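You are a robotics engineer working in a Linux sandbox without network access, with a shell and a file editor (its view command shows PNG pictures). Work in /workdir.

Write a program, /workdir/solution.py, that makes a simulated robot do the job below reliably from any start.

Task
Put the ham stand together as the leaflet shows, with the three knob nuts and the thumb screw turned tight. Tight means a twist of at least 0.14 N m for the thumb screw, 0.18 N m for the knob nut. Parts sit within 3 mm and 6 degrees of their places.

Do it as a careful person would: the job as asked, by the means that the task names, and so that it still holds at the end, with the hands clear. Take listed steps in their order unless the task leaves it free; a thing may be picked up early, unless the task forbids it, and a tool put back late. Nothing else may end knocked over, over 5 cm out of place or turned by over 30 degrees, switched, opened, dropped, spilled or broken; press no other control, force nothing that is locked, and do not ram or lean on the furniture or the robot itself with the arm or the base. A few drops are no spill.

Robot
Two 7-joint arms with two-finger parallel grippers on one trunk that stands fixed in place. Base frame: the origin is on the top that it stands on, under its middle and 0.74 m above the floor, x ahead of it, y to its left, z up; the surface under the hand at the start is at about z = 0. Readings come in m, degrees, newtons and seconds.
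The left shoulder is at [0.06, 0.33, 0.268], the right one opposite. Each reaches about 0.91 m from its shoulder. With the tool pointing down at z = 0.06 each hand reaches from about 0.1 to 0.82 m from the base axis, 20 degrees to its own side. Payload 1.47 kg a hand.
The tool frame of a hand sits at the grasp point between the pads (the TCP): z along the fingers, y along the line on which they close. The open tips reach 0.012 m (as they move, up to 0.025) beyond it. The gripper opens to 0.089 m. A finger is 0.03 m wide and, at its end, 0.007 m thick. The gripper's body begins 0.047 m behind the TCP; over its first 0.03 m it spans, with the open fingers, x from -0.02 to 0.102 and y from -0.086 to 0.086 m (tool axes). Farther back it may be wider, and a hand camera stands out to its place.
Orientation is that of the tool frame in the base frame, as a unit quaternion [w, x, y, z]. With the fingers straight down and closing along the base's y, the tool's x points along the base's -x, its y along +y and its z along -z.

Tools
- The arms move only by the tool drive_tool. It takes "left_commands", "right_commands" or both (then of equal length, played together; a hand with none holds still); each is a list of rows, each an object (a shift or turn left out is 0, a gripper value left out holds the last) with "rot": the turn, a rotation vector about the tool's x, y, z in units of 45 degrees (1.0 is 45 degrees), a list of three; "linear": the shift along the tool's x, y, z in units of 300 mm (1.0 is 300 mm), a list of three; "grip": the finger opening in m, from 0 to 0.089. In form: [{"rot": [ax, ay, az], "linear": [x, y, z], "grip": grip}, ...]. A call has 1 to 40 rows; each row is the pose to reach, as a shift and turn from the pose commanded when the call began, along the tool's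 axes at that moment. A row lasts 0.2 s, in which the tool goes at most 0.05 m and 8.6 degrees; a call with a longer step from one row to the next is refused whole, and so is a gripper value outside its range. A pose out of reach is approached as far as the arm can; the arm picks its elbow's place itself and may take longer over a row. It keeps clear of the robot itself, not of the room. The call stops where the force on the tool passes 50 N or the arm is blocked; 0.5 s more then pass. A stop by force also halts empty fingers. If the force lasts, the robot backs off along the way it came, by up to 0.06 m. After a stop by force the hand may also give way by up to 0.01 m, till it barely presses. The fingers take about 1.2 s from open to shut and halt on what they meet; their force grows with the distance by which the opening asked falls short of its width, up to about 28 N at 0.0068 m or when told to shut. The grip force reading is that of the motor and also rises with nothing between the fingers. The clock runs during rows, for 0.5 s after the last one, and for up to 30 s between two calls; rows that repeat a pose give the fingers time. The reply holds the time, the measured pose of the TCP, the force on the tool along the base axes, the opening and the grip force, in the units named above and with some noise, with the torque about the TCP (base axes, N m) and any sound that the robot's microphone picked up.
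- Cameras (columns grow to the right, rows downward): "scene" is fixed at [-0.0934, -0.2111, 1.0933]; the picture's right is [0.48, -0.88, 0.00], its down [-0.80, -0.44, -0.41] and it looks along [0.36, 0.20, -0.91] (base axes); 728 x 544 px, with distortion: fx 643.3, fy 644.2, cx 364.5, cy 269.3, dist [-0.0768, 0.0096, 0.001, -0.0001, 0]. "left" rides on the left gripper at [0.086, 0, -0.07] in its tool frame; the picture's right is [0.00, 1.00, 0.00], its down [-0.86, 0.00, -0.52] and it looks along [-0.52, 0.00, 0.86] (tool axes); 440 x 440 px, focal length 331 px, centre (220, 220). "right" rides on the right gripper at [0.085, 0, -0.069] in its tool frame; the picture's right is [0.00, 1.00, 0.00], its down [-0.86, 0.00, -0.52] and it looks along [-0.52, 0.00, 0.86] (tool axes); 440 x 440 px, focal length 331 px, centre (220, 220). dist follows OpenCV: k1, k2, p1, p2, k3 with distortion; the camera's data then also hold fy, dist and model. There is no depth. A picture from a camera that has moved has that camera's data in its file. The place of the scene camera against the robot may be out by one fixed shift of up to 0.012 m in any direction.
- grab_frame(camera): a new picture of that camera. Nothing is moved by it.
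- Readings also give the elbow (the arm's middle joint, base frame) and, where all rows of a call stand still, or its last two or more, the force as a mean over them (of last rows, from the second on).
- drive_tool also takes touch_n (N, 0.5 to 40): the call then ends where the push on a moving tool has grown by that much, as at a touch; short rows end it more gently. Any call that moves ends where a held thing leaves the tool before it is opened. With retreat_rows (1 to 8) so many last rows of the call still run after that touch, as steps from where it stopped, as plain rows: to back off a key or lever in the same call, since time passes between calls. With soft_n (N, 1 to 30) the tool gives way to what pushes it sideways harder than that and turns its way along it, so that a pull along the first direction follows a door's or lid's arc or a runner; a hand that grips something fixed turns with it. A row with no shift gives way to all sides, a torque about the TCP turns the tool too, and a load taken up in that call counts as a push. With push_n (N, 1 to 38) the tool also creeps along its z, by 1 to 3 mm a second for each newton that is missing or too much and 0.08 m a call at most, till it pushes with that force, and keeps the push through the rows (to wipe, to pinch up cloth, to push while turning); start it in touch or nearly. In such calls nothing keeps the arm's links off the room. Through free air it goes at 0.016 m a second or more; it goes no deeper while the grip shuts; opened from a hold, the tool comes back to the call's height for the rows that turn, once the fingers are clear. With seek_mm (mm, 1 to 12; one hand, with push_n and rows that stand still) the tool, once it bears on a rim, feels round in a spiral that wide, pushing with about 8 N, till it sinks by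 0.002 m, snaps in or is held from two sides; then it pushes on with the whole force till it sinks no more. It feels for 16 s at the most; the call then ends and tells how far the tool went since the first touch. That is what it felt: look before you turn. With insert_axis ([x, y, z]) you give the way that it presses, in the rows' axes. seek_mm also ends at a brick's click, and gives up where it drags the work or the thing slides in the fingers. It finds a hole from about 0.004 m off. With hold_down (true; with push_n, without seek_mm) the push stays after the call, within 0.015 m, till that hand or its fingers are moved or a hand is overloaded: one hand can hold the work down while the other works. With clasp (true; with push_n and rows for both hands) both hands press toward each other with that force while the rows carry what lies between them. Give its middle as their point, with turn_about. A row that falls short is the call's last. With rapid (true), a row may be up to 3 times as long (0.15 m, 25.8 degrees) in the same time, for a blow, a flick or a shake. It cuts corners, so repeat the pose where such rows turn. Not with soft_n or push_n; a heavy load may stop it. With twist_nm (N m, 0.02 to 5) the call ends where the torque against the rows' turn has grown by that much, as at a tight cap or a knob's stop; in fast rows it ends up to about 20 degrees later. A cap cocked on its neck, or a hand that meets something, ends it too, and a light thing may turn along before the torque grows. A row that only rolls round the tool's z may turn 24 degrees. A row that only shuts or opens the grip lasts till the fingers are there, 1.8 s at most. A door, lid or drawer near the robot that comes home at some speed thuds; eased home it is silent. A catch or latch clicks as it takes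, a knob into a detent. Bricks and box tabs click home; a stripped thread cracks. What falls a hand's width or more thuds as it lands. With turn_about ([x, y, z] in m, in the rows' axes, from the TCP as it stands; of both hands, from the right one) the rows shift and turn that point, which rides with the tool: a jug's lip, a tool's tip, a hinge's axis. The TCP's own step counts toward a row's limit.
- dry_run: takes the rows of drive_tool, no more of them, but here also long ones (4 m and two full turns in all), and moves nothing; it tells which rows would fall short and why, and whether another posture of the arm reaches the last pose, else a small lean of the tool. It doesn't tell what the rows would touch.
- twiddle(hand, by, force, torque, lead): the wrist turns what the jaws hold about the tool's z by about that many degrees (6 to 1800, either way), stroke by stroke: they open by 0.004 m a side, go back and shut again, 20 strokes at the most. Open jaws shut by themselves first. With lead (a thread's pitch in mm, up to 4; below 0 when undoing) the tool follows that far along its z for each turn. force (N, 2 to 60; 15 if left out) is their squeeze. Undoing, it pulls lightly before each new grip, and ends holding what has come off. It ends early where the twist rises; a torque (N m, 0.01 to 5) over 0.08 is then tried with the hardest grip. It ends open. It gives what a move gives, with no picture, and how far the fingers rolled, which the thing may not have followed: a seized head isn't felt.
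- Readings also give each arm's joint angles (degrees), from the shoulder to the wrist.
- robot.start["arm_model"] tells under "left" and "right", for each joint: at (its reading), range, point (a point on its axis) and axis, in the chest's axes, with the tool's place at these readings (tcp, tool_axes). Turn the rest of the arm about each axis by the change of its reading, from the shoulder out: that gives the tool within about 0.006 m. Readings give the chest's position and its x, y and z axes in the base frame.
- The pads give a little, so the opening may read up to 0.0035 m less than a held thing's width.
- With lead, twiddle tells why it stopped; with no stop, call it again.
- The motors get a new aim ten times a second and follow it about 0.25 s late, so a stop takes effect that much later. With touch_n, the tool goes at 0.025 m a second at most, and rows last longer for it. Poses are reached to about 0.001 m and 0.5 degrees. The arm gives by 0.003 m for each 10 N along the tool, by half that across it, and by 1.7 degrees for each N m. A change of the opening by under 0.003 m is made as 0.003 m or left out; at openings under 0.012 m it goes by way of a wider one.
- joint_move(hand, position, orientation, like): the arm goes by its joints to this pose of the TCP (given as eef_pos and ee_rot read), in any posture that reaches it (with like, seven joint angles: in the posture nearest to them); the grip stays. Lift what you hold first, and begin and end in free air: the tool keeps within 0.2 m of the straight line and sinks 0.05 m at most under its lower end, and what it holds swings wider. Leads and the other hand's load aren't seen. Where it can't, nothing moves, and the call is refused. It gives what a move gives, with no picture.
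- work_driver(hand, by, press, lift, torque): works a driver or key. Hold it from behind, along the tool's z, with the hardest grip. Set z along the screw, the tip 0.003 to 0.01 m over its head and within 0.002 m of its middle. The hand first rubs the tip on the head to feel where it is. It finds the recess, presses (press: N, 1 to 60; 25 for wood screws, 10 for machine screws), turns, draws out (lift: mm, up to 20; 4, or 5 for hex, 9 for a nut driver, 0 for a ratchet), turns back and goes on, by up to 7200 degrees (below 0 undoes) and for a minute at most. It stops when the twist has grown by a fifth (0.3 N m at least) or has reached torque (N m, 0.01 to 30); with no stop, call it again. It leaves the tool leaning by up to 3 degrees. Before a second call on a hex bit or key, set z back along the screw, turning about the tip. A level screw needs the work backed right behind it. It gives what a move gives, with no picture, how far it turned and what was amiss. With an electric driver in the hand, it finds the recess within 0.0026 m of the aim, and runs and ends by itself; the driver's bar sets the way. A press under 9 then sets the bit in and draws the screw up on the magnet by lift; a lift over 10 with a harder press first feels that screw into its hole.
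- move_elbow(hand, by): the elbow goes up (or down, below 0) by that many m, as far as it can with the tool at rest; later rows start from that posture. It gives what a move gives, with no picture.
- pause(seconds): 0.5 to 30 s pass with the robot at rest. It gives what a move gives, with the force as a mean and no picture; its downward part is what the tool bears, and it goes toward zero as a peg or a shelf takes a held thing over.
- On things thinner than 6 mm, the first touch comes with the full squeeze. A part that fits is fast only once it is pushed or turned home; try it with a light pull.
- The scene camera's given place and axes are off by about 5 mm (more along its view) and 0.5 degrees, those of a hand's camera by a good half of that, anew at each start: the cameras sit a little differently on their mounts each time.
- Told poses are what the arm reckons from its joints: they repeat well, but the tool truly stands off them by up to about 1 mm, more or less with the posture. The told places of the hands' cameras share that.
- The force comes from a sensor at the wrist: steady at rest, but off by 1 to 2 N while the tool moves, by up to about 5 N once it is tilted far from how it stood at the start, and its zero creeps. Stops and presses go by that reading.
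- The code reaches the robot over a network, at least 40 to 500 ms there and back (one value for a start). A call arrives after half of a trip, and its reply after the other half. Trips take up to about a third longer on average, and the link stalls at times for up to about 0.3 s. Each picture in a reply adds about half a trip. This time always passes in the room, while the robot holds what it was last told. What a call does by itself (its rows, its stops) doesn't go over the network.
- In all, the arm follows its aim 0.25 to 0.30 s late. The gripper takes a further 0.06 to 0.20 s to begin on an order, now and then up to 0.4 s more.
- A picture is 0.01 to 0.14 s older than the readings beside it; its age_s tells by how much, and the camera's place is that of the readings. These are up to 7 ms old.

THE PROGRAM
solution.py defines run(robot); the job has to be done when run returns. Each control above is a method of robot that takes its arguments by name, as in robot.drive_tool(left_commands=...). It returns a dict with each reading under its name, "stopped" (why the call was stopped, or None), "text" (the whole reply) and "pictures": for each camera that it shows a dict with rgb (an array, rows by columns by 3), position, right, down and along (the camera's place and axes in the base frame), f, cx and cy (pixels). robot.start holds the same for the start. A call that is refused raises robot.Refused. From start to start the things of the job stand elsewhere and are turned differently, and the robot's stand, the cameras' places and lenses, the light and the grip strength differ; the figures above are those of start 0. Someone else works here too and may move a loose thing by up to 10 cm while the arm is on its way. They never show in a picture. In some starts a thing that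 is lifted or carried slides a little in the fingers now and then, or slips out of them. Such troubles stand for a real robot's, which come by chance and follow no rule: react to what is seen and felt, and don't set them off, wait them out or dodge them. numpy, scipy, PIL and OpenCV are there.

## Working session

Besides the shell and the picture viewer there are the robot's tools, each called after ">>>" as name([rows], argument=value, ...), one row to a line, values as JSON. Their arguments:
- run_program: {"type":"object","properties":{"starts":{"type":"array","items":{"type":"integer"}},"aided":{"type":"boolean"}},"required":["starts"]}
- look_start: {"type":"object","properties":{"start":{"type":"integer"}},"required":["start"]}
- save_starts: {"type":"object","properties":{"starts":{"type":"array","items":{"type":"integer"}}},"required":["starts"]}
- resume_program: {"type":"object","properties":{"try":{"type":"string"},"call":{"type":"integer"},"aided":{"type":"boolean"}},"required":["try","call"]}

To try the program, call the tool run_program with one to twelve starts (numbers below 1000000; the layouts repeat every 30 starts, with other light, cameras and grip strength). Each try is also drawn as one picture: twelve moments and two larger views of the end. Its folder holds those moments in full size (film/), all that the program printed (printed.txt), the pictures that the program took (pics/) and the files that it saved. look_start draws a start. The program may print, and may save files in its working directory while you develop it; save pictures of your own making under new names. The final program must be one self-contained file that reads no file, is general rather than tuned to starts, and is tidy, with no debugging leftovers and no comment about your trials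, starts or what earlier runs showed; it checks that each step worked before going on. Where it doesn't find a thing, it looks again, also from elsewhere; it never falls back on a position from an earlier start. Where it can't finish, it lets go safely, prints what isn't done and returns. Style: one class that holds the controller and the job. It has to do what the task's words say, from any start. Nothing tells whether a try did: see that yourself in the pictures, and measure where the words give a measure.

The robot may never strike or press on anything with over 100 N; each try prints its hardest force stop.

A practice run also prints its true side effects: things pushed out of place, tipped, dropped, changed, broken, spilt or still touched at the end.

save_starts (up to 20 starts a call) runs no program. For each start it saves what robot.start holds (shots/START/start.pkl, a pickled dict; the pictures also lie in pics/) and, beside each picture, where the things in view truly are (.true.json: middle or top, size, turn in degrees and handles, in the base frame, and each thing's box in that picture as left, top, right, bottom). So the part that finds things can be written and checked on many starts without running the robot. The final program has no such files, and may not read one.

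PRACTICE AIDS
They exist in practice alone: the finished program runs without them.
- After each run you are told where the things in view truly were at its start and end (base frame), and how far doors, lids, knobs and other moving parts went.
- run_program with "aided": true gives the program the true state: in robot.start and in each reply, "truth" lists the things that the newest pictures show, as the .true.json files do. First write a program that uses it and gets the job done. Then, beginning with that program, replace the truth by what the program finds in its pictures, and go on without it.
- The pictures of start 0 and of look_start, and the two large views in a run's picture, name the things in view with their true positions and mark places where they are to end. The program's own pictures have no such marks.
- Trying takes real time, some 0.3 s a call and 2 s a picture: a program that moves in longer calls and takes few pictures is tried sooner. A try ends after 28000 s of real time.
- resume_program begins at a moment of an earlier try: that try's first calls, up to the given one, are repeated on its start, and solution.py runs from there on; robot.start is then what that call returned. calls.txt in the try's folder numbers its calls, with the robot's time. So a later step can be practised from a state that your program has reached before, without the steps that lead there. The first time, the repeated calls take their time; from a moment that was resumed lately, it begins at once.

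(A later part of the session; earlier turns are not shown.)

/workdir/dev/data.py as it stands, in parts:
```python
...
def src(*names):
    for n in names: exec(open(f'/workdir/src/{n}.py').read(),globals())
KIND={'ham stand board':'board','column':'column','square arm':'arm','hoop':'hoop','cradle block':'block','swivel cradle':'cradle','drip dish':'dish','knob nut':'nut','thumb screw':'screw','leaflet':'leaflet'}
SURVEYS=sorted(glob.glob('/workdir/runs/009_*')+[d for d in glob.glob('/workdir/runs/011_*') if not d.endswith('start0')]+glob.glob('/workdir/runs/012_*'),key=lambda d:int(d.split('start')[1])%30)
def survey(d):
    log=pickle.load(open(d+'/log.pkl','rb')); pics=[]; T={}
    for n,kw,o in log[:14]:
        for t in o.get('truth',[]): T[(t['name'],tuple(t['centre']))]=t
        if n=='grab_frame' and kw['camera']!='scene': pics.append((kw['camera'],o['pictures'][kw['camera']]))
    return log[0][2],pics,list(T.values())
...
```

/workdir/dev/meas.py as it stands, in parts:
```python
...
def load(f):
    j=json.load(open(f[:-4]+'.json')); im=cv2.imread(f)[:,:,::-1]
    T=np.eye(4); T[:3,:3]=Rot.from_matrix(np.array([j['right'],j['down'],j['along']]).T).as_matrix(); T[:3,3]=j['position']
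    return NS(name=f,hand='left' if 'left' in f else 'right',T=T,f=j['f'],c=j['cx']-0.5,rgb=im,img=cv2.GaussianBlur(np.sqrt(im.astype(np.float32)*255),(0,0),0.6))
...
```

```bash
cd /workdir; cat dev/data.py dev/base.py dev/kin.py dev/e6.py
```

```text
import pickle,glob,json,sys,time,os
def src(*names):
    for n in names: exec(open(f'/workdir/src/{n}.py').read(),globals())
KIND={'ham stand board':'board','column':'column','square arm':'arm','hoop':'hoop','cradle block':'block','swivel cradle':'cradle','drip dish':'dish','knob nut':'nut','thumb screw':'screw','leaflet':'leaflet'}
SURVEYS=sorted(glob.glob('/workdir/runs/009_*')+[d for d in glob.glob('/workdir/runs/011_*') if not d.endswith('start0')]+glob.glob('/workdir/runs/012_*'),key=lambda d:int(d.split('start')[1])%30)
def survey(d):
    log=pickle.load(open(d+'/log.pkl','rb')); pics=[]; T={}
    for n,kw,o in log[:14]:
        for t in o.get('truth',[]): T[(t['name'],tuple(t['centre']))]=t
        if n=='grab_frame' and kw['camera']!='scene': pics.append((kw['camera'],o['pictures'][kw['camera']]))
    return log[0][2],pics,list(T.values())
def truepose(t):
    return shift(t['centre'][0],t['centre'][1],t['foot_top_z'][0])@turn(z=t['yaw'])
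import numpy as np, cv2, pickle, math, time
from scipy.spatial.transform import Rotation as Rot

def qR(q): return Rot.from_quat([q[1],q[2],q[3],q[0]]).as_matrix()
def Rq(R):
    q=Rot.from_matrix(R).as_quat(); return [float(q[3]),float(q[0]),float(q[1]),float(q[2])]
def Rz(a): return Rot.from_euler('z',a,degrees=True).as_matrix()
def Ry(a): return Rot.from_euler('y',a,degrees=True).as_matrix()
def Rx(a): return Rot.from_euler('x',a,degrees=True).as_matrix()
DOWN=np.diag([-1.,1,-1])
def wrap(a): return (a+180)%360-180
class Log:
    def __init__(s,r): s._r=r; s.start=r.start; s.Refused=r.Refused; s.log=[('start',{},s.strip(r.start))]
    def strip(s,o):
        o=dict(o); o['pictures']={c:dict(p) for c,p in o.get('pictures',{}).items()}; return o
    def __getattr__(s,n):
        f=getattr(s._r,n)
        def g(**kw):
            t=time.time(); o=f(**kw); o['wall']=round(time.time()-t,1); s.log.append((n,kw,s.strip(o)))
            if n in('dry_run','grab_frame'): print('  ',len(s.log)-1,n,o['wall'])
            return o
        return g
    def save(s): pickle.dump(s.log,open('log.pkl','wb'))
class B:
    def __init__(s,robot):
        s.r=Log(robot); s.last=robot.start
        s.truth={}
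        s.note(robot.start)
    def note(s,o):
        for t in o.get('truth',[]): s.truth[t['name'] if t['name']!='knob nut' else 'nut%.1f%.1f'%tuple(t['centre'][:2])]=t
    def pose(s,h): return np.array(s.last[h+'_eef_pos']),qR(s.last[h+'_ee_rot'])
    def q(s,h): return np.array(s.last[h+'_joint angles'])
    def rows(s,h,p,R,step=0.04,ang=7,grip=None,hold=1,long=False):
        p0,R0=s.pose(h)
        d=R0.T@(np.array(p)-p0); rv=Rot.from_matrix(R0.T@R).as_rotvec(degrees=True)
        n=int(max(1,math.ceil(np.linalg.norm(d)/step),math.ceil(np.linalg.norm(rv)/ang)))
        rows=[{'rot':(rv*k/n/45).tolist(),'linear':(d*k/n/0.3).tolist()} for k in range(1,n+1)]
        rows+=[dict(rows[-1]) for _ in range(hold)]
        if grip is not None:
            for r in rows: r['grip']=grip
        return rows
    def move(s,h,p=None,R=None,step=0.04,ang=7,grip=None,hold=1,quiet=False,**kw):
        if R is None: R=s.pose(h)[1]
        if p is None: p=s.pose(h)[0]
        rows=s.rows(h,p,R,step,ang,grip,hold)
        s.last=s.r.drive_tool(**{h+'_commands':rows},**kw)
        s.report('move',h,p,R)
        return s.last
    def report(s,what,h,p=None,R=None):
        L=s.last; P,Q=s.pose(h)
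        e=(P-p) if p is not None else np.zeros(3)
        a=np.degrees(Rot.from_matrix(Q.T@R).magnitude()) if R is not None else 0
        known=('stopped','text','time_s','truth','pictures','chest position','chest axes')
        extra={k:v for k,v in L.items() if k not in known and not k.startswith(('left_','right_')) and 'joints allow' not in k}
        print(len(s.r.log)-1,what,h,np.round(P,4),'err',np.round(e*1000,1),'%.1f'%a,L['stopped'],'q',L[h+'_joint angles'],'F',L[h+'_contact_force'],'T',L[h+'_torque'],'w',L[h+'_width'],L[h+'_gripper_force'],'t',L['time_s'],extra)
    def jmove(s,h,p,R,like=None):
        kw={} if like is None else {'like':[float(x) for x in like]}
        s.last=s.r.joint_move(hand=h,position=[float(x) for x in p],orientation=Rq(R),**kw)
        s.report('jmove',h,p,R)
    def call(s,n,h,**kw):
        s.last=getattr(s.r,n)(hand=h,**kw); s.report(n,h)
    def grip(s,h,w):
        s.last=s.r.drive_tool(**{h+'_commands':[{'grip':w}]}); s.report('grip',h)
    def dry(s,h,p,R):
        return s.r.dry_run(**{h+'_commands':s.rows(h,p,R,hold=0)})['text']
    def snap(s,c):
        o=s.r.grab_frame(camera=c); s.note(o)
        return o
    def go(s,h,p,R):
        """drive if the dry run is fine, else joint move"""
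        t=s.dry(h,p,R)
        if 'short' in t:
            print('dry',t)
            try: s.jmove(h,p,R)
            except s.r.Refused as e: print('refused',e); return False
        else: s.move(h,p,R)
        return True
def view(target,yaw,dist,pitch):
    R=Rz(yaw)@Ry(-(pitch-31.2))@DOWN
    al=R@np.array([-0.518,0,0.855])
    cam=np.array(target)-al*dist
    return cam-R@np.array([0.086,0,-0.07]),R
def run(robot):
    b=B(robot)
    try: main(b)
    finally: b.r.save()
class Arm:
    """Forward and inverse kinematics of one arm, from the robot's own arm model."""
    def __init__(s, model, chest):
        s.at=np.radians(model['at']); s.axis=np.array(model['axis']); s.axis/=np.linalg.norm(s.axis,axis=1)[:,None]
        s.point=np.array(model['point'])+chest; s.tcp=np.array(model['tcp'])+chest
        s.R=Rot.from_matrix(np.array(model['tool_axes']).T).as_matrix(); s.range=np.radians(model['range'])
        s.K=np.array([np.cross(np.eye(3),a) for a in s.axis]); s.K2=s.K@s.K
    def fk(s,q):
        d=q-s.at; Rs=np.eye(3)+np.sin(d)[:,None,None]*s.K+(1-np.cos(d))[:,None,None]*s.K2
        R=np.eye(3); t=np.zeros(3); A=np.empty((7,3)); P=np.empty((7,3))
        for i in range(7):
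            A[i]=R@s.axis[i]; P[i]=R@s.point[i]+t
            R=R@Rs[i]; t=P[i]-R@s.point[i]
        return R@s.tcp+t,R@s.R,A,P
    def ik(s,p,R,q,it=60):
        q=q.copy()
        for _ in range(it):
            p0,R0,A,P=s.fk(q)
            e=np.r_[p-p0,0.3*Rot.from_matrix(R@R0.T).as_rotvec()]
            if np.linalg.norm(e)<1e-4: return q
            J=np.vstack([np.cross(A,p0-P).T,0.3*A.T])
            dq=J.T@np.linalg.solve(J@J.T+1e-4*np.eye(6),e)
            q=np.clip(q+dq*min(1,0.4/np.abs(dq).max()),s.range[:,0],s.range[:,1])
def survey_pose(arm,th,r=0.42,z=0.55,tilt=8):
    c=arm.point[0]; cam=np.array([c[0]+r*math.cos(math.radians(th)),c[1]+r*math.sin(math.radians(th)),z])
    R=Rz(th+180)@Ry(31.2-tilt)@DOWN
    return cam-R@np.array([0.086,0,-0.07]),R
def main(b):
    b.report=lambda *a: None
    st=b.r.start; arms={h:Arm(st['arm_model'][h],np.array(st['chest position'])) for h in('left','right')}
    TH={'left':[45,10,-25,-60],'right':[60,25,-10,-45]}
    def jm(h,p,R,th,j7=0):
        q=arms[h].ik(np.array(p),R,np.radians([th*arms[h].axis[0,2],-20,0,100,0,90,j7])); b.jmove(h,p,R,np.degrees(q))
    for h in('left','right'):
        th=TH[h][0]; p,R=survey_pose(arms[h],th); jm(h,p,R,th)
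    for k in range(4):
        if k:
            rows={}
            for h in('left','right'):
                p0,R0=b.pose(h); rows[h+'_commands']=[]
                for j in range(1,7):
                    p,R=survey_pose(arms[h],TH[h][k-1]+(TH[h][k]-TH[h][k-1])*min(j,5)/5)
                    rows[h+'_commands'].append({'rot':(Rot.from_matrix(R0.T@R).as_rotvec(degrees=True)/45).tolist(),'linear':(R0.T@(p-p0)/0.3).tolist()})
            b.last=b.r.drive_tool(**rows)
        b.snap('left'); b.snap('right')
    if abs(st['left_eef_pos'][0]-0.3678)<0.001 and abs(st['left_eef_pos'][1]-0.1331)<0.001:
        P=[0.4,0.15,0.33]
        jm('left',P,Rz(-90)@DOWN,-28,110)
        p,R=view([0.4,0.15,0.39],90,0.33,85); jm('right',p,R,20,100)
        for yaw in (-90,-180,-270):
            b.move('left',P,Rz(yaw)@DOWN)
            for w in (0.089,0.031):
                b.grip('left',w); b.snap('right')
```

```bash
cd /workdir; cat dev/meas.py dev/ov.py dev/c1.py dev/c2.py dev/c3.py dev/e7.py dev/sheet.py; cat solution.py | head -5; ls shots/0 shots/0/pics start0/pics
```

```text
# dev only: measure part dimensions by bundle adjustment on edges
import numpy as np, cv2, json, glob, sys, pickle
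from scipy.spatial.transform import Rotation as Rot
from types import SimpleNamespace as NS
np.set_printoptions(precision=4,suppress=True,linewidth=200)
def pose(x=0,y=0,z=0,yaw=0):
    T=np.eye(4); T[:3,:3]=Rot.from_euler('z',yaw,degrees=True).as_matrix(); T[:3,3]=x,y,z; return T
def load(f):
    j=json.load(open(f[:-4]+'.json')); im=cv2.imread(f)[:,:,::-1]
    T=np.eye(4); T[:3,:3]=Rot.from_matrix(np.array([j['right'],j['down'],j['along']]).T).as_matrix(); T[:3,3]=j['position']
    return NS(name=f,hand='left' if 'left' in f else 'right',T=T,f=j['f'],c=j['cx']-0.5,rgb=im,img=cv2.GaussianBlur(np.sqrt(im.astype(np.float32)*255),(0,0),0.6))
def seg(a,b,n=10):
    a,b=np.array(a,float),np.array(b,float); s=(np.arange(n)+.5)/n*0.9+0.05
    return np.hstack([a+s[:,None]*(b-a),np.tile((b-a)/np.linalg.norm(b-a),(n,1))])
def loop(P,n=10): return np.vstack([seg(P[i],P[(i+1)%len(P)],n) for i in range(len(P))])
def rect(w,l,z,x=0,y=0,n=10): return loop([[x-w/2,y-l/2,z],[x+w/2,y-l/2,z],[x+w/2,y+l/2,z],[x-w/2,y+l/2,z]],n)
def circ(d,x,y,z,n=16,axis='z'):
    a=np.arange(n)/n*2*np.pi; c,s,o=np.cos(a),np.sin(a),0*a
    if axis=='z': return np.c_[x+d/2*c,y+d/2*s,z+o,-s,c,o]
    return np.c_[x+o,y+d/2*c,z+d/2*s,o,-s,c]
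def box(w,l,z0,z1,x=0,y=0): return (np.array([x-w/2,y-l/2,z0]),np.array([x+w/2,y+l/2,z1]))
def hidden(P,C,boxes):
    h=np.zeros(len(P),bool)
    for lo,hi in boxes:
        d=C-P; d[np.abs(d)<1e-9]=1e-9
        t0=(lo+2e-4-P)/d; t1=(hi-2e-4-P)/d
        h|=(np.minimum(t0,t1).max(1)<np.maximum(t0,t1).min(1))&(np.maximum(t0,t1).min(1)>0)
    return h
def corr(c):
    T=np.eye(4); T[:3,:3]=Rot.from_rotvec(c[3:]).as_matrix(); T[:3,3]=c[:3]; return T
def proj(v,Tc,P):
    p=(P-Tc[:3,3])@Tc[:3,:3]; return p[:,:2]/p[:,2:]*v.f+v.c
def fingers(u): return (u[:,1]>268)&(np.abs(u[:,0]-220)>105)
def match(v,Tc,X,E,boxes,r):
    P=E[:,:3]@X[:3,:3].T+X[:3,3]; D=E[:,3:]@X[:3,:3].T
    u=proj(v,Tc,P); t=proj(v,Tc,P+D*1e-4)-u; ln=np.linalg.norm(t,axis=1); t/=ln[:,None]; n=np.c_[-t[:,1],t[:,0]]
    C=X[:3,:3].T@(Tc[:3,3]-X[:3,3])
    ok=~hidden(E[:,:3].copy(),C,boxes)&(u>8).all(1)&(u<432).all(1)&~fingers(u)&(((P-Tc[:3,3])@Tc[:3,2])>0.03)
    i=np.where(ok)[0]
    if len(i)<3: return i[:0],n[:0],np.zeros(0)
    s=np.arange(-r-1,r+1.01,0.25)
    g=0
    for k in(-1,0,1):
        q=(u[i,None]+s[None,:,None]*n[i,None]+k*t[i,None]).astype(np.float32)
        g=g+cv2.remap(v.img,q[...,0],q[...,1],cv2.INTER_CUBIC)/3
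    m=np.linalg.norm(g[:,4:]-g[:,:-4],axis=2); s=s[2:-2]
    pk=np.zeros_like(m,bool); pk[:,1:-1]=(m[:,1:-1]>=m[:,2:])&(m[:,1:-1]>m[:,:-2])
    sc=np.where(pk,m*np.exp(-.5*(s/r)**2),0); b=sc.argmax(1); a=np.arange(len(i)); good=sc[a,b]>5
    b=np.clip(b,1,len(s)-2); y0,y1,y2=m[a,b-1],m[a,b],m[a,b+1]
    off=s[b]+0.25*np.clip(.5*(y0-y2)/np.minimum(y0-2*y1+y2,-1e-6),-1,1)
    d=(n[i]*u[i]).sum(1)+off
    return i[good],n[i][good],d[good]
def solve(bodies,par,free,radii=(6,4,3,2,2,1.5,1.5),prior={}):
    """bodies: list of (name,builder,views)"""
    def cam(p,v): return v.T@corr(np.array([p[v.hand+str(k)] for k in range(6)]))
    def X(p,n): return pose(p[n+'X'],p[n+'Y'],p.get(n+'Z',0),np.degrees(p[n+'A']))
    for r in radii:
        M=[]
        for n,b,vs in bodies:
            E,bx=b(par)
            M.append([match(v,cam(par,v),X(par,n),E,bx,r) for v in vs])
        def res(p):
            out=[]
            for (n,b,vs),ms in zip(bodies,M):
                E,_=b(p); x=X(p,n); P=E[:,:3]@x[:3,:3].T+x[:3,3]
                for v,(i,nn,d) in zip(vs,ms): out.append((proj(v,cam(p,v),P[i])*nn).sum(1)-d)
            return np.concatenate(out)
        for it in range(3):
            r0=res(par); J=np.stack([(res({**par,k:par[k]+1e-6})-r0)/1e-6 for k in free],1)
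            w=1/(1+(r0/(r/2.5))**2)
            H=J.T@(J*w[:,None])+np.eye(len(free))*1e4
            dx=np.linalg.solve(H,-J.T@(w*r0))
            for k,d in zip(free,dx): par[k]+=d
    print('n',len(r0),'med',np.median(np.abs(r0)))
    print(' '.join(f'{k}={par[k]*1000:.2f}' for k in free))
    return cam,X
def draw(bodies,par,cam,X,out,k=3,size=130,cols=5):
    ims=[]
    for n,b,vs in bodies:
        E,bx=b(par); x=X(par,n)
        for v in vs:
            Tc=cam(par,v); C=x[:3,:3].T@(Tc[:3,3]-x[:3,3]); P=E[:,:3]@x[:3,:3].T+x[:3,3]
            u=proj(v,Tc,P)[~hidden(E[:,:3].copy(),C,bx)]
            im=cv2.resize(np.ascontiguousarray(v.rgb[:,:,::-1]),None,fx=k,fy=k,interpolation=cv2.INTER_CUBIC)
            for p in u: cv2.circle(im,tuple(np.round(((p+.5)*k-.5)*16).astype(int)),16,(255,0,255),-1,cv2.LINE_AA,4)
            c=np.clip((u.min(0)+u.max(0))/2,size/2,440-size/2); a=((c-size/2)*k).astype(int)
            ims.append(im[a[1]:a[1]+size*k,a[0]:a[0]+size*k])
    while len(ims)%cols: ims.append(ims[0]*0)
    cv2.imwrite(out,np.vstack([np.hstack(ims[i:i+cols]) for i in range(0,len(ims),cols)]))
def V(*ids,run='runs/004_start9'): return [load(glob.glob(f'{run}/pics/{i:03d}_[lr]*.png')[0]) for i in ids]
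exec(open('/workdir/src/a_geometry.py').read()); exec(open('/workdir/src/b_shapes.py').read())
import json,glob,sys
cal={'left':(-1.76,0.12,-3.68,-1.53,-0.76,6.58),'right':(-1.87,1.78,1.30,-3.03,5.58,1.76)}
P={'board':(278.6,170.75,0,-90.15),'column':(473,442.6,0,129.24),'arm':(255.8,525.5,4,-90),'hoop':(340.9,525.6,6,-90),'rack':(305.8,525.5,0,0),'block':(207.1,-158.8,0,179.2),'dish':(457.5,-81.2,0,160.7),'cradle':(439,-248,0,112.7),'screw':(102.9,-38.3,0,-78),'tray':(319.1,-234.8,0,0),'nut':(444.3,60.3,0,162)}
def ov(name,ids,k=3,size=150):
    ims=[]
    for i in ids:
        f=glob.glob(f'/workdir/runs/004_start9/pics/{i:03d}_[lr]*.png')[0]; j=json.load(open(f[:-4]+'.json')); c=np.array(cal['left' if 'left' in f else 'right'])*1e-3
        C=frame([j['right'],j['down'],j['along']],j['position'])@shift(*c[:3])@turn(*np.degrees(c[3:]))
        x,y,z,a=P[name]; X=shift(x*MM,y*MM,z*MM)@turn(z=a); E=SHAPES[name].edges; T=inverse(C)@X
        eye=inverse(T)[:3,3]; d=eye-E[:,:3]; f1=(d*E[:,6:9]).sum(1)>0; f2=(d*E[:,9:12]).sum(1)>0
        ok=np.where(E[:,13]>0,f1^f2,f1|f2)
        p=moved(T,E[ok,:3]); u=p[:,:2]/p[:,2:]*j['f']+219.5
        im=cv2.imread(f); im=(np.sqrt(im/255.)*255).astype(np.uint8) if SHAPES[name].colour=='black' else im
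        im=cv2.resize(im,None,fx=k,fy=k,interpolation=cv2.INTER_CUBIC)
        for q in u: cv2.circle(im,tuple(np.round(((q+.5)*k-.5)*16).astype(int)),20,(255,0,255),-1,cv2.LINE_AA,4)
        cc=np.clip((u.min(0)+u.max(0))/2,size/2,440-size/2); a=((cc-size/2)*k).astype(int)
        ims.append(cv2.resize(im[a[1]:a[1]+size*k,a[0]:a[0]+size*k],(450,450),interpolation=cv2.INTER_AREA))
    return ims
ims=ov('hoop',[38,62,69,72],3,170)+ov('cradle',[160,179,183,173],3,190)+ov('screw',[228,238],5,90)+ov('nut',[140,147],5,90)+ov('dish',[189,192],3,220)+ov('rack',[69,45],2,300)
cv2.imwrite('/workdir/tmp/a.png',np.vstack([np.hstack(ims[i:i+4]) for i in range(0,len(ims),4)]))
for n,s in SHAPES.items(): print(n,len(s.edges),s.planes.shape,[np.round(np.degrees(np.arccos(r[2,2]))) for r in s.rests])
exec(open('/workdir/dev/data.py').read()); src('a_geometry','b_shapes')
F={}; refs=[]
for d in SURVEYS:
    st,pics,T=survey(d)
    for h,p in pics:
        C=frame([p['right'],p['down'],p['along']],p['position']); rgb=cv2.GaussianBlur(p['rgb'].astype(np.float32),(0,0),0.8)+5
        g=(rgb[...,1]>1.1*rgb[...,0])&(rgb[...,1]>1.1*rgb[...,2])&(rgb[...,1]>40); ref=np.median(rgb[g],0); refs.append(np.r_[ref,g.mean(),p['f'],p['cx'],'dist' in p])
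        L=np.log(rgb/ref); f=np.dstack([L[...,0]-L[...,1],L[...,2]-L[...,1],L.mean(2)])
        M={}
        for i,t in enumerate(T):
            k=KIND[t['name']]; m=np.zeros((440,440),np.uint8); X=truepose(t)
            for X_,k_ in [(X,k)]+([(shift(*X[:2,3])@turn(z=t['yaw']+90)@shift(0.05),'rack')] if k=='arm' else []):
                m=np.zeros((440,440),np.uint8)
                for V in SHAPES[k_].solids:
                    q=moved(inverse(C)@X_,V); 
                    if q[:,2].min()>0.05: cv2.fillConvexPoly(m,cv2.convexHull(np.round(q[:,:2]/q[:,2:]*p['f']+219.5).astype(np.int32)),1)
                M[(k_,i,t['tilt'])]=m
        tot=sum(cv2.dilate(m,np.ones((5,5))) for m in M.values()); free=np.ones((440,440),bool); free[265:]=False
        for (k,i,tilt),m in M.items():
            e=(cv2.erode(m,np.ones((5,5)))>0)&(tot==1)&free
            if e.sum()>20 and not tilt: F.setdefault(k,[]).append(f[e][np.random.randint(e.sum(),size=100)])
        F.setdefault('green',[]).append(f[g][np.random.randint(g.sum(),size=300)])
refs=np.array(refs); print(np.percentile(refs,[0,5,50,95,100],axis=0).round(2))
img=np.full((800,1600,3),255,np.uint8)
cols=dict(green=(0,160,0),board=(80,200,240),column=(0,0,0),nut=(90,0,90),hoop=(120,60,0),block=(20,40,130),cradle=(255,100,0),dish=(255,200,0),screw=(0,0,255),leaflet=(170,170,170),rack=(0,120,255),arm=(255,0,255))
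for k,v in F.items():
    v=np.vstack(v); print(k,np.percentile(v,[5,50,95],axis=0).T.round(2).tolist())
    for a,b,l in v[np.random.randint(len(v),size=1500)]:
        cv2.circle(img,(int(150+a*350),int(400-b*450)),1,cols[k],-1); cv2.circle(img,(int(950+a*350),int(250-l*280)),1,cols[k],-1)
cv2.imwrite('/workdir/tmp/a.png',img)
exec(open('/workdir/dev/data.py').read()); src('a_geometry','b_shapes')
rows=[]
for d in SURVEYS:
    st,pics,T=survey(d)
    for t in T:
        if t['tilt']:
            print(d,t); ims=[]
            for h,p in pics:
                C=frame([p['right'],p['down'],p['along']],p['position']); q=moved(inverse(C),np.array(t['centre'])); u=q[:2]/q[2]*331+219.5
                if (u>10).all() and (u<430).all(): ims.append(cv2.resize(cv2.getRectSubPix(p['rgb'][:,:,::-1].copy(),(90,90),tuple(u)),(300,300),interpolation=cv2.INTER_CUBIC))
            rows.append(np.hstack((ims+[ims[0]*0]*5)[:5]))
cv2.imwrite('/workdir/tmp/a.png',np.vstack(rows))
exec(open('/workdir/dev/data.py').read()); src('a_geometry','b_shapes')
cal={'left':(-1.76,0.12,-3.68,-1.53,-0.76,6.58),'right':(-1.87,1.78,1.30,-3.03,5.58,1.76)}
ims=[]
def one(run,idx):
    log=pickle.load(open(f'/workdir/runs/{run}/log.pkl','rb')); last=log[0][2]; k=0
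    for n,kw,o in log:
        if 'left_eef_pos' in o: last=o
        if n=='grab_frame' and kw['camera']!='scene':
            k+=1
            if k not in idx: continue
            h=kw['camera']; p=o['pictures'][h]; c=np.array(cal[h])*1e-3; q=last[h+'_ee_rot']
            T=frame(Rotation.from_quat(q[1:]+q[:1]).as_matrix().T,last[h+'_eef_pos']); C=frame([p['right'],p['down'],p['along']],p['position'])
            M=inverse(T)@C; print(h,M[:3,3].round(4),M[:3,2].round(4),last[h+'_width'])
            M=M@shift(*c[:3])@turn(*np.degrees(c[3:])); S=finger_shape(last[h+'_width'])
            im=cv2.resize((np.sqrt(p['rgb'][:,:,::-1]/255.)*255).astype(np.uint8),None,fx=2,fy=2,interpolation=cv2.INTER_CUBIC)
            for i,V in enumerate(S.solids):
                P=moved(inverse(M),V); u=((P[:,:2]/P[:,2:]*p['f']+220)*2-.5)
                cv2.polylines(im,[cv2.convexHull(np.round(u*16).astype(np.int32))],True,[(255,0,255),(0,255,255),(255,255,0)][i%3],1,cv2.LINE_AA,4)
            ims.append(im[380:])
one('004_start9',[3,40]); one('010_start9',[1]); one('005_start9',[2,3,4])
cv2.imwrite('/workdir/tmp/a.png',np.vstack([np.hstack(ims[i:i+2]) for i in range(0,6,2)]))
def main(b):
    h='left'
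    def drive(rows,what,**k):
        b.last=b.r.drive_tool(left_commands=rows,**k); L=b.last; p,R=b.pose(h)
        print(what,p.round(4),'yaw %.1f'%math.degrees(math.atan2(R[1,0],R[0,0])),L['stopped'],'F',L['left_contact_force'],'T',L['left_torque'],L['left_width'],L['time_s'],L['wall'],[k for k in L if 'sound' in k or 'hear' in k])
    def row(a,z,g=None):
        r={'rot':[0,0,a/45],'linear':[0,0,z/0.3]}
        if g is not None: r['grip']=g
        return r
    def nut():
        o=b.r.grab_frame(camera=h); print('   ',[(t['centre'],t['yaw'],t['tilt'],t['foot_top_z']) for t in o['truth'] if 'nut' in t['name'] or 'board' in t['name']])
    nut()
    for k in range(8):
        rows=[]; z=0
        for c in range(4):
            for j in range(1,5): rows.append(row(22.5*j,z+0.0003*j/4))
            z+=0.0003
            rows.append(row(90,z,0.039))
            for j in range(3,-1,-1): rows.append(row(22.5*j,z))
            rows.append(row(0,z,0.02))
        drive(rows,'turn',twist_nm=0.25); nut()
        if b.last['stopped']: print(b.last['text'][-900:]); break
    b.last=b.r.pause(seconds=0.5); print(b.last['left_torque'])
    for t in (0.3,0.4):
        drive([row(2*j,0) for j in range(1,11)],'more',twist_nm=0.1); nut()
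import sys, cv2, numpy as np
def sheet(files, out, cols=3, scale=1.0, crop=None):
    ims=[]
    for f in files:
        im=cv2.imread(f)
        if crop: im=im[crop[1]:crop[3],crop[0]:crop[2]]
        im=cv2.resize(im,None,fx=scale,fy=scale,interpolation=cv2.INTER_CUBIC if scale>1 else cv2.INTER_AREA)
        cv2.putText(im,f[-28:],(3,12),0,0.4,(0,255,255),1)
        ims.append(im)
    h=max(i.shape[0] for i in ims); w=max(i.shape[1] for i in ims)
    rows=(len(ims)+cols-1)//cols
    S=np.zeros((rows*h,cols*w,3),np.uint8)
    for k,i in enumerate(ims):
        S[k//cols*h:k//cols*h+i.shape[0],k%cols*w:k%cols*w+i.shape[1]]=i
    cv2.imwrite(out,S)
if __name__=='__main__':
    sheet(sys.argv[4:],sys.argv[1],int(sys.argv[2]),float(sys.argv[3]))
import numpy as np, cv2, pickle, math, time
from scipy.spatial.transform import Rotation as Rot

def qR(q): return Rot.from_quat([q[1],q[2],q[3],q[0]]).as_matrix()
def Rq(R):
shots/0:
pics
start.pkl

shots/0/pics:
000_left.json
000_left.png
000_left.true.json
000_right.json
000_right.png
000_right.true.json
000_scene.json
000_scene.png
000_scene.true.json

start0/pics:
000_left.json
000_left.png
000_right.json
000_right.png
000_scene.json
000_scene.png
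```

View /workdir/start0/pics/000_scene.png

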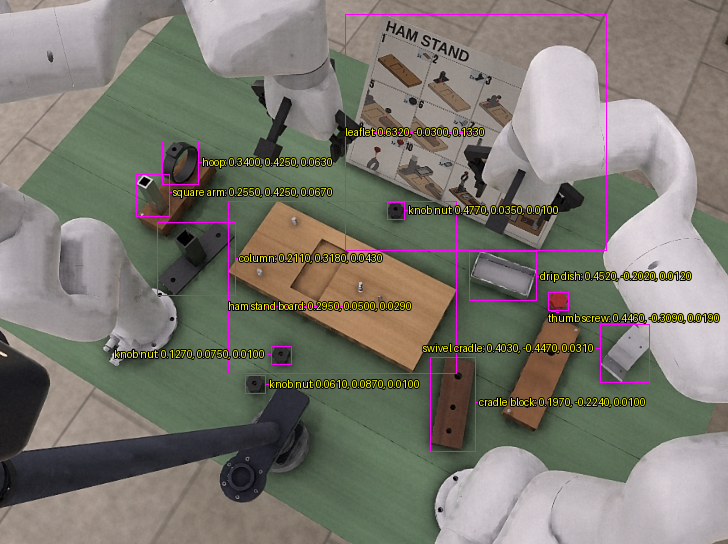

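```bash
cd /workdir; cat > dev/c4.py <<'E'
exec(open('/workdir/dev/data.py').read()); src('a_geometry','b_shapes')
for d in SURVEYS:
    st,pics,T=survey(d); n=int(d.split('start')[1])%30
    T.sort(key=lambda t:list(KIND).index(t['name']))
    print(n,' '.join(f"{KIND[t['name']][:3]}({t['centre'][0]*1000:.0f},{t['centre'][1]*1000:.0f},{t['yaw']:.0f}{',z%d'%(t['foot_top_z'][0]*1000) if t['foot_top_z'][0]>0.007 else ''}{',T%d'%t['tilt'] if t['tilt'] else ''})" for t in T if t['name']!='hoop'))
st,pics,T=survey(SURVEYS[3])
ims=[p['rgb'][:,:,::-1] for h,p in pics]
cv2.imwrite('/workdir/tmp/a.png',np.vstack([np.hstack(ims[0::2]),np.hstack(ims[1::2])]))
print(T[0])
E
python3 dev/c4.py
```

```text
0 boa(295,50,-90) col(211,318,-100) arm(255,425,-90) blo(197,-224,17) cra(403,-447,-106) dis(452,-202,7) nut(61,87,35) nut(127,75,-21) nut(477,35,-87) scr(446,-309,-32) lea(632,-30,-89)
1 boa(244,-271,-88) col(414,-18,-2) arm(205,75,-90) blo(110,-580,23) cra(64,-767,163) dis(474,-638,98) nut(0,-92,-44) nut(376,-168,-147) nut(431,-379,152) scr(355,-781,-99) lea(605,-249,-90)
2 boa(287,57,-88) col(508,342,90) arm(255,425,-90) blo(282,-214,1) cra(484,-355,-25,T90) dis(450,-124,154) nut(432,408,38) nut(439,228,121) nut(96,-69,51) scr(163,-204,-138) lea(644,-24,-88)
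3 boa(306,73,-91) col(291,539,-100) arm(255,425,-90) blo(216,-206,-24) cra(258,-413,-52) dis(583,-278,134) nut(310,332,-121) nut(450,-72,-79) nut(160,-98,-35) scr(380,-396,-41) lea(606,31,-93)
4 boa(295,100,-90) col(442,358,105) arm(255,475,-90) blo(314,-167,35) cra(210,-375,106,T90) dis(454,-194,7) nut(438,171,88) nut(413,77,-92) nut(148,87,70) scr(424,-349,58) lea(657,90,-93)
5 boa(279,218,-87) col(70,584,-74) arm(205,575,-90) blo(37,-160,-106) cra(344,-237,60) dis(476,-149,139) nut(439,54,71) nut(371,446,-76) nut(450,219,78) scr(99,-43,75) lea(615,146,-91)
6 boa(261,279,-91) col(439,484,-1) arm(255,625,-90) blo(410,-31,-28) cra(60,128,-29) dis(117,-99,155) nut(412,337,-25) nut(397,175,-29) nut(404,101,69) scr(231,-53,-178) lea(641,297,-89)
7 boa(284,162,-90) col(99,480,25) arm(255,525,-90) blo(465,37,-106) cra(419,-309,103) dis(118,-47,-26) nut(469,261,-179) nut(439,324,-90) nut(151,256,-11) scr(194,-197,-91) lea(654,100,-89)
8 boa(295,50,-90) col(376,300,-99) arm(255,425,-90) blo(126,-216,-2) cra(403,-411,158) dis(454,-252,99) nut(475,65,-5) nut(255,327,-59) nut(424,-83,-35) scr(227,-384,59,T62) lea(634,157,-93)
10 boa(290,52,-90) col(506,308,-121) arm(255,425,-90) blo(122,-170,-91) cra(355,-335,-90) dis(379,-214,-2) nut(479,-43,-61) nut(471,148,75) nut(477,-265,-66) scr(213,-440,-140) lea(660,-11,-90)
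11 boa(213,76,-95) col(435,265,137) arm(255,425,-90) blo(303,-195,-176) cra(204,-273,136,T90) dis(487,-259,167) nut(408,75,-108) nut(527,410,13) nut(465,-76,71) scr(330,-453,50) lea(635,66,-91)
12 boa(284,150,-90) col(302,440,-93) arm(255,525,-90) blo(177,-146,-9) cra(448,-241,122) dis(418,140,1) nut(458,243,-38) nut(358,-119,-51) nut(489,92,60) scr(40,-205,18) lea(641,267,-95)
13 boa(295,150,-90) col(164,541,-21) arm(255,525,-90) blo(309,-116,-164) cra(421,-334,77) dis(447,-79,16) nut(165,166,-158) nut(479,42,4) nut(445,293,67) scr(141,-11,79) lea(639,192,-85)
14 boa(260,-88,0) col(271,440,110) arm(255,325,-90) blo(303,-275,11) cra(440,-430,167) dis(427,-285,1) nut(441,208,-48) nut(212,138,-87) nut(382,101,13) scr(263,-380,-19) lea(619,-84,-85)
15 boa(289,189,-85) col(65,487,6) arm(255,525,-90) blo(273,-96,6) cra(204,-208,-135) dis(486,-154,107) nut(434,194,-102) nut(458,307,-71) nut(486,165,3) scr(472,-334,31) lea(645,150,-90)
16 boa(325,-272,-83) col(379,15,134) arm(255,125,-90) blo(116,-587,-105) cra(218,-769,141) dis(561,-421,-66) nut(262,52,56) nut(232,-10,-49) nut(156,-134,-15) scr(346,-741,126) lea(629,-138,-93)
18 boa(275,190,-83) col(206,473,-73) arm(205,575,-90) blo(213,-70,-169) cra(30,-138,120) dis(383,-85,-116) nut(342,451,-78) nut(444,244,19) nut(87,186,-9) scr(17,95,-25) lea(602,167,-86)
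20 boa(310,163,-89) col(294,441,83) arm(255,525,-90) blo(276,-129,11) cra(447,-248,-63) dis(558,-98,-62) nut(462,239,133) nut(432,456,-15) nut(130,132,-18) scr(102,-30,23) lea(643,199,-90)
22 boa(252,57,82) col(331,326,-93) arm(255,425,-90) blo(578,-224,-18) cra(302,-213,112) dis(458,71,150) nut(395,236,-86) nut(468,-31,62) nut(478,236,-115) scr(100,-132,0) lea(646,95,-88)
23 boa(254,-92,-97) col(70,204,-101) arm(205,275,-90) blo(211,-368,-150) cra(301,-555,113) dis(401,-396,88) nut(453,99,21) nut(397,156,59) nut(97,-60,-40) scr(451,-231,43) lea(609,-128,-89)
24 boa(295,50,-90) col(257,331,-119) arm(255,425,-90) blo(236,-230,172) cra(350,-401,-149,T51) dis(498,-275,115) nut(289,494,-45) nut(447,207,-52) nut(147,5,147) scr(435,-158,-104) lea(639,28,-93)
25 boa(258,272,-81) col(170,540,96) arm(255,625,-90) blo(213,-33,-10) cra(293,-187,18) dis(517,-101,174) nut(435,434,16) nut(429,100,41) nut(472,167,-142) scr(105,-124,-140) lea(637,265,-92)
26 boa(245,195,77) col(415,645,109) arm(255,525,-90) blo(206,-95,-2) cra(336,-304,48) dis(489,-182,174) nut(459,293,-151) nut(448,76,-97) nut(346,-76,120) scr(175,-265,156) lea(652,150,-92)
27 boa(245,200,-90) col(417,456,97) arm(205,575,-90) blo(198,-104,-13) cra(284,-256,18) dis(430,77,-179) nut(77,236,-95) nut(457,205,159) nut(331,-63,-90) scr(78,-212,-14) lea(597,168,-88)
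28 boa(416,49,89) col(613,-209,-146) arm(445,-325,90) blo(617,281,47) cra(486,540,64) dis(420,322,-128) nut(414,-208,-126) nut(176,301,40) nut(557,-50,81) scr(225,387,34) lea(184,-23,91)
28 boa(416,49,89) col(613,-209,-146) arm(445,-325,90) blo(617,281,47) cra(486,540,64) dis(420,322,-128) nut(414,-208,-126) nut(176,301,40) nut(557,-50,81) scr(225,387,34) lea(184,-23,91)
29 boa(218,77,-96) col(207,368,-74) arm(205,475,-90) blo(173,-202,-176) cra(302,-386,81) dis(412,-147,145) nut(393,303,-75) nut(398,404,137) nut(421,11,4) scr(16,-215,-24) lea(608,87,-92)
{'name': 'ham stand board', 'centre': [0.306, 0.073, 0.029], 'size': [0.38, 0.17, 0.058], 'yaw': -91.0, 'tilt': 0, 'foot_top_z': [0.0, 0.058]}
```

View /workdir/tmp/a.png

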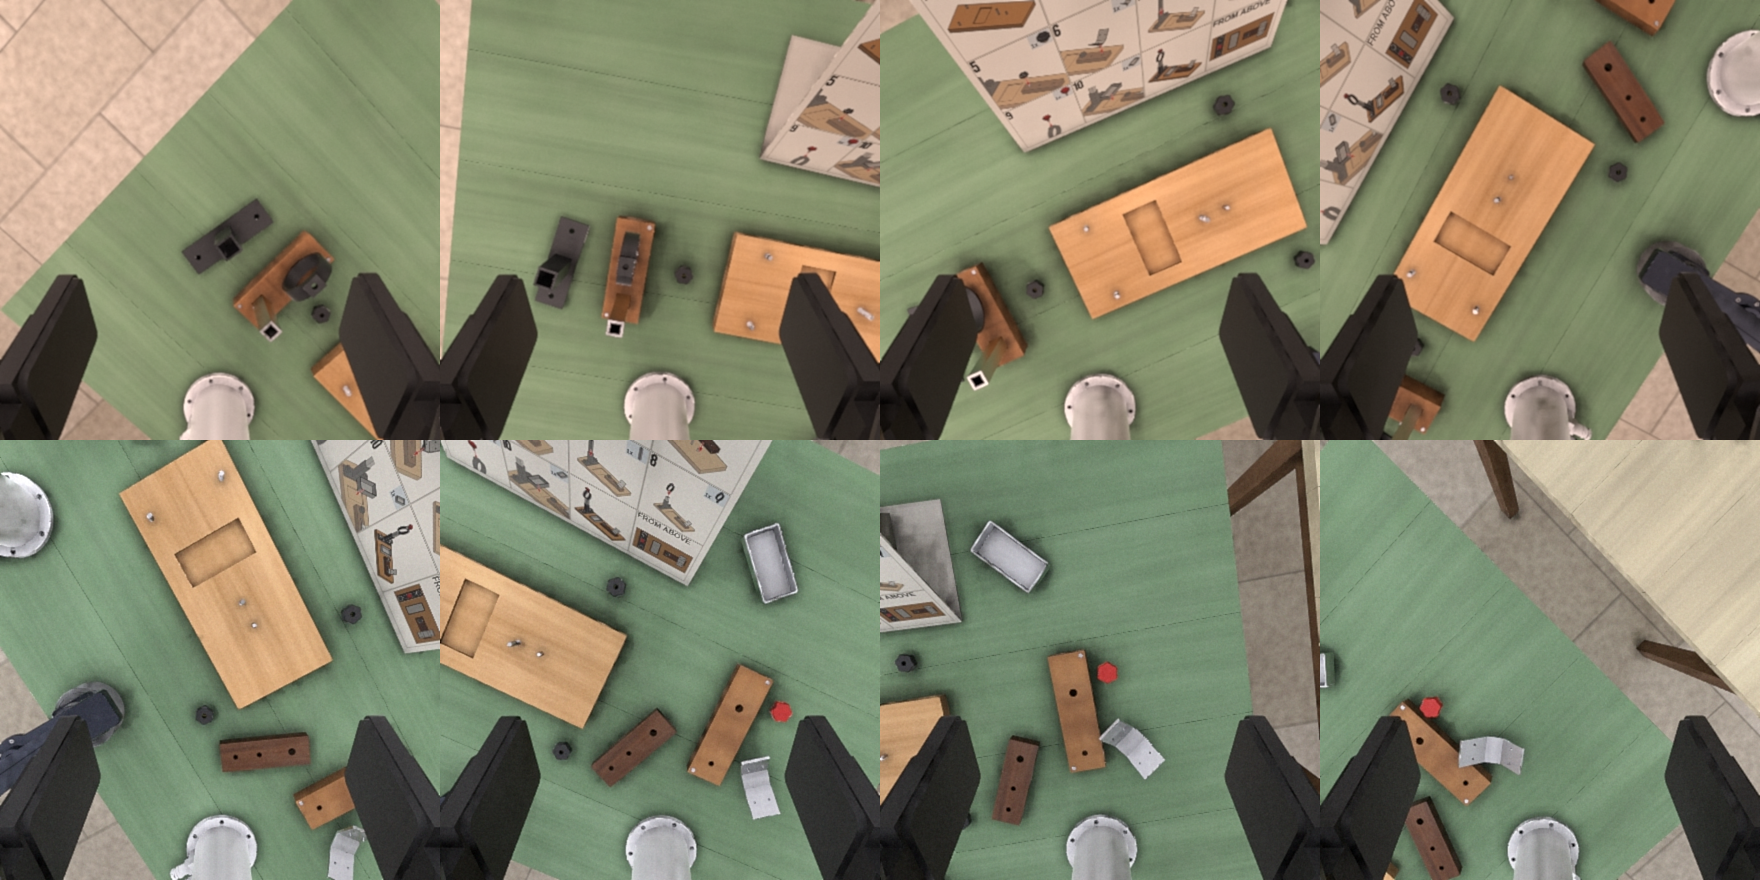

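```bash
cd /workdir; cat > dev/c5.py <<'E'
exec(open('/workdir/dev/data.py').read()); src('a_geometry','b_shapes')
def ref(rgb):
    L=np.log(cv2.GaussianBlur(rgb.astype(np.float32),(0,0),0.8)+5).reshape(-1,3); g=2*L[:,1]-L[:,0]-L[:,2]
    return np.median(L[g>np.percentile(g,80)],0)
for d in SURVEYS[:6]:
    st,pics,T=survey(d)
    for h in HANDS: print(d[-8:],h,[np.exp(ref(p['rgb'])).round().astype(int).tolist() for k,p in pics if k==h])
log=pickle.load(open('/workdir/runs/004_start9/log.pkl','rb'))
for h in HANDS: print(h,[np.exp(ref(o['pictures'][h]['rgb'])).round().astype(int).tolist() for n,kw,o in log if n=='grab_frame' and kw['camera']==h])
print([np.round(pickle.load(open(f'/workdir/shots/{i}/start.pkl','rb'))['pictures']['scene']['position'],2).tolist() for i in range(30)])
st=pickle.load(open(f'/workdir/shots/0/start.pkl','rb')); print(st['arm_model'])
for i in (1,2,3): 
    s=pickle.load(open(f'/workdir/shots/{i}/start.pkl','rb')); print(s['chest position'],s['chest axes'],s['arm_model']['left']['point'][0])
E
python3 dev/c5.py
```

```text
2_start0 left [[107, 134, 109], [115, 143, 117], [115, 143, 116], [105, 131, 107]]
2_start0 right [[133, 167, 139], [127, 159, 132], [122, 154, 128], [136, 171, 142]]
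_start31 left [[107, 131, 102], [98, 122, 94], [99, 123, 95], [103, 127, 99]]
_start31 right [[119, 145, 112], [115, 140, 108], [105, 128, 99], [109, 133, 103]]
_start32 left [[114, 142, 114], [122, 151, 121], [120, 149, 119], [119, 148, 118]]
_start32 right [[139, 170, 135], [143, 175, 139], [140, 171, 136], [147, 179, 144]]
_start33 left [[135, 148, 111], [132, 145, 109], [136, 149, 112], [123, 135, 101]]
_start33 right [[121, 148, 118], [117, 143, 114], [113, 139, 111], [123, 150, 121]]
9_start4 left [[107, 136, 107], [117, 147, 116], [113, 142, 112], [111, 140, 111]]
9_start4 right [[95, 122, 96], [96, 123, 96], [99, 126, 100], [94, 120, 95]]
_start35 left [[113, 138, 111], [93, 115, 92], [98, 120, 96], [90, 110, 88]]
_start35 right [[96, 116, 87], [90, 109, 82], [99, 120, 90], [87, 104, 79]]
left [[109, 140, 111], [120, 154, 122], [118, 151, 120], [113, 146, 116], [121, 156, 124], [115, 148, 117], [109, 140, 112], [107, 138, 110], [136, 174, 139], [119, 153, 121], [114, 147, 117], [104, 134, 106], [115, 147, 117], [126, 161, 129], [117, 150, 119], [117, 151, 120], [118, 152, 121], [117, 150, 119], [114, 147, 117], [126, 161, 128], [110, 142, 113], [112, 144, 114], [121, 156, 124], [111, 144, 114], [80, 100, 78], [103, 133, 105], [104, 135, 106], [104, 135, 106], [112, 145, 114]]
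right [[96, 125, 99], [104, 134, 106], [103, 133, 106], [104, 134, 107], [102, 131, 104], [101, 131, 104], [108, 140, 111], [104, 135, 107], [110, 142, 113], [93, 121, 96], [103, 134, 106], [108, 140, 111], [101, 130, 103], [100, 129, 102], [105, 135, 108], [96, 124, 98], [107, 139, 110], [103, 133, 105], [110, 141, 113], [104, 134, 107], [105, 136, 108], [111, 143, 114]]
[[-0.09, -0.21, 1.09], [-0.3, -1.22, 1.58], [0.09, -0.78, 0.65], [0.01, 1.0, 0.37], [-0.05, 0.94, 0.35], [-0.02, 0.51, 1.1], [-0.03, -0.26, 0.92], [-0.46, 1.15, 0.9], [0.19, 0.76, 0.76], [0.04, -0.02, 1.07], [-0.04, -0.04, 1.1], [-0.05, -0.05, 1.12], [0.04, 1.03, 0.35], [-0.04, 0.15, 1.16], [0.09, -0.96, 0.35], [0.12, 1.0, 0.52], [-0.26, 0.28, 0.76], [-0.01, -0.27, 1.11], [-0.08, -0.2, 0.95], [-0.02, -0.02, 1.09], [0.02, -0.01, 1.08], [0.19, 0.85, 0.75], [-0.12, -0.18, 1.37], [-0.2, 0.26, 0.93], [0.05, -0.04, 1.11], [0.08, 0.96, 0.82], [0.1, 0.49, 1.11], [0.06, -0.04, 1.11], [0.83, -0.6, 0.68], [0.01, -0.02, 1.13]]
{'left': {'at': [54.05, -23.38, -17.58, 124.18, -6.97, 78.32, -140.77], 'range': [[-175.0, 175.0], [-116.0, 118.0], [-175.0, 175.0], [-3.0, 181.0], [-175.0, 175.0], [-95.0, 178.0], [-175.0, 175.0]], 'point': [[0.06, 0.33, 0.0], [0.06, 0.33, 0.0], [-0.0083, 0.4241, 0.269], [0.0315, 0.3962, 0.2888], [0.3093, 0.1814, 0.2947], [0.3093, 0.1814, 0.2947], [0.368, 0.1333, 0.1977]], 'axis': [[0.0, 0.0, -1.0], [0.8095, 0.5871, 0.0], [0.233, -0.3212, -0.9179], [0.609, 0.7841, -0.1198], [-0.7581, 0.6198, 0.2027], [0.6328, 0.7743, -0.0011], [0.001, 0.0006, 1.0]], 'slides': [False, False, False, False, False, False, False], 'tcp': [0.3679, 0.1332, 0.0479], 'tool_axes': [[-1.0, 0.0005, 0.001], [0.0005, 1.0, -0.0006], [-0.001, -0.0006, -1.0]]}, 'right': {'at': [85.5, -25.69, -51.91, 120.89, -20.63, 76.42, -138.42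], 'range': [[-175.0, 175.0], [-116.0, 118.0], [-175.0, 175.0], [-3.0, 181.0], [-175.0, 175.0], [-95.0, 178.0], [-175.0, 175.0]], 'point': [[0.06, -0.33, 0.0], [0.06, -0.33, 0.0], [0.05, -0.4566, 0.2641], [0.0935, -0.4308, 0.2781], [0.3736, -0.2192, 0.2688], [0.3736, -0.2192, 0.2688], [0.4308, -0.1688, 0.172]], 'axis': [[0.0, 0.0, 1.0], [-0.9969, 0.0785, 0.0], [-0.034, -0.4322, 0.9011], [-0.5593, 0.7555, 0.3412], [0.7283, 0.6444, -0.2331], [-0.6629, 0.7487, -0.0015], [0.0022, 0.0, -1.0]], 'slides': [False, False, False, False, False, False, False], 'tcp': [0.4311, -0.1689, 0.0222], 'tool_axes': [[-1.0, 0.001, -0.0022], [0.001, 1.0, 0.0], [0.0022, 0.0, -1.0]]}}
[-0.0001, -0.0, 0.268] [[1.0, 0.0, 0.0], [0.0, 1.0, 0.0], [0.0, 0.0, 1.0]] [0.06, 0.33, 0.0]
[-0.0001, -0.0, 0.2677] [[1.0, 0.0, 0.0], [0.0, 1.0, 0.0], [0.0, 0.0, 1.0]] [0.06, 0.33, 0.0]
[-0.0001, -0.0001, 0.2681] [[1.0, -0.0002, 0.0], [0.0002, 1.0, 0.0], [0.0, 0.0, 1.0]] [0.06, 0.33, 0.0]
```

```bash
cd /workdir; python3 dev/sheet.py tmp/a.png 2 1.0 shots/28/pics/000_scene.png shots/8/pics/000_scene.png shots/2/pics/000_scene.png shots/7/pics/000_scene.png
```

```text
(no output)
```

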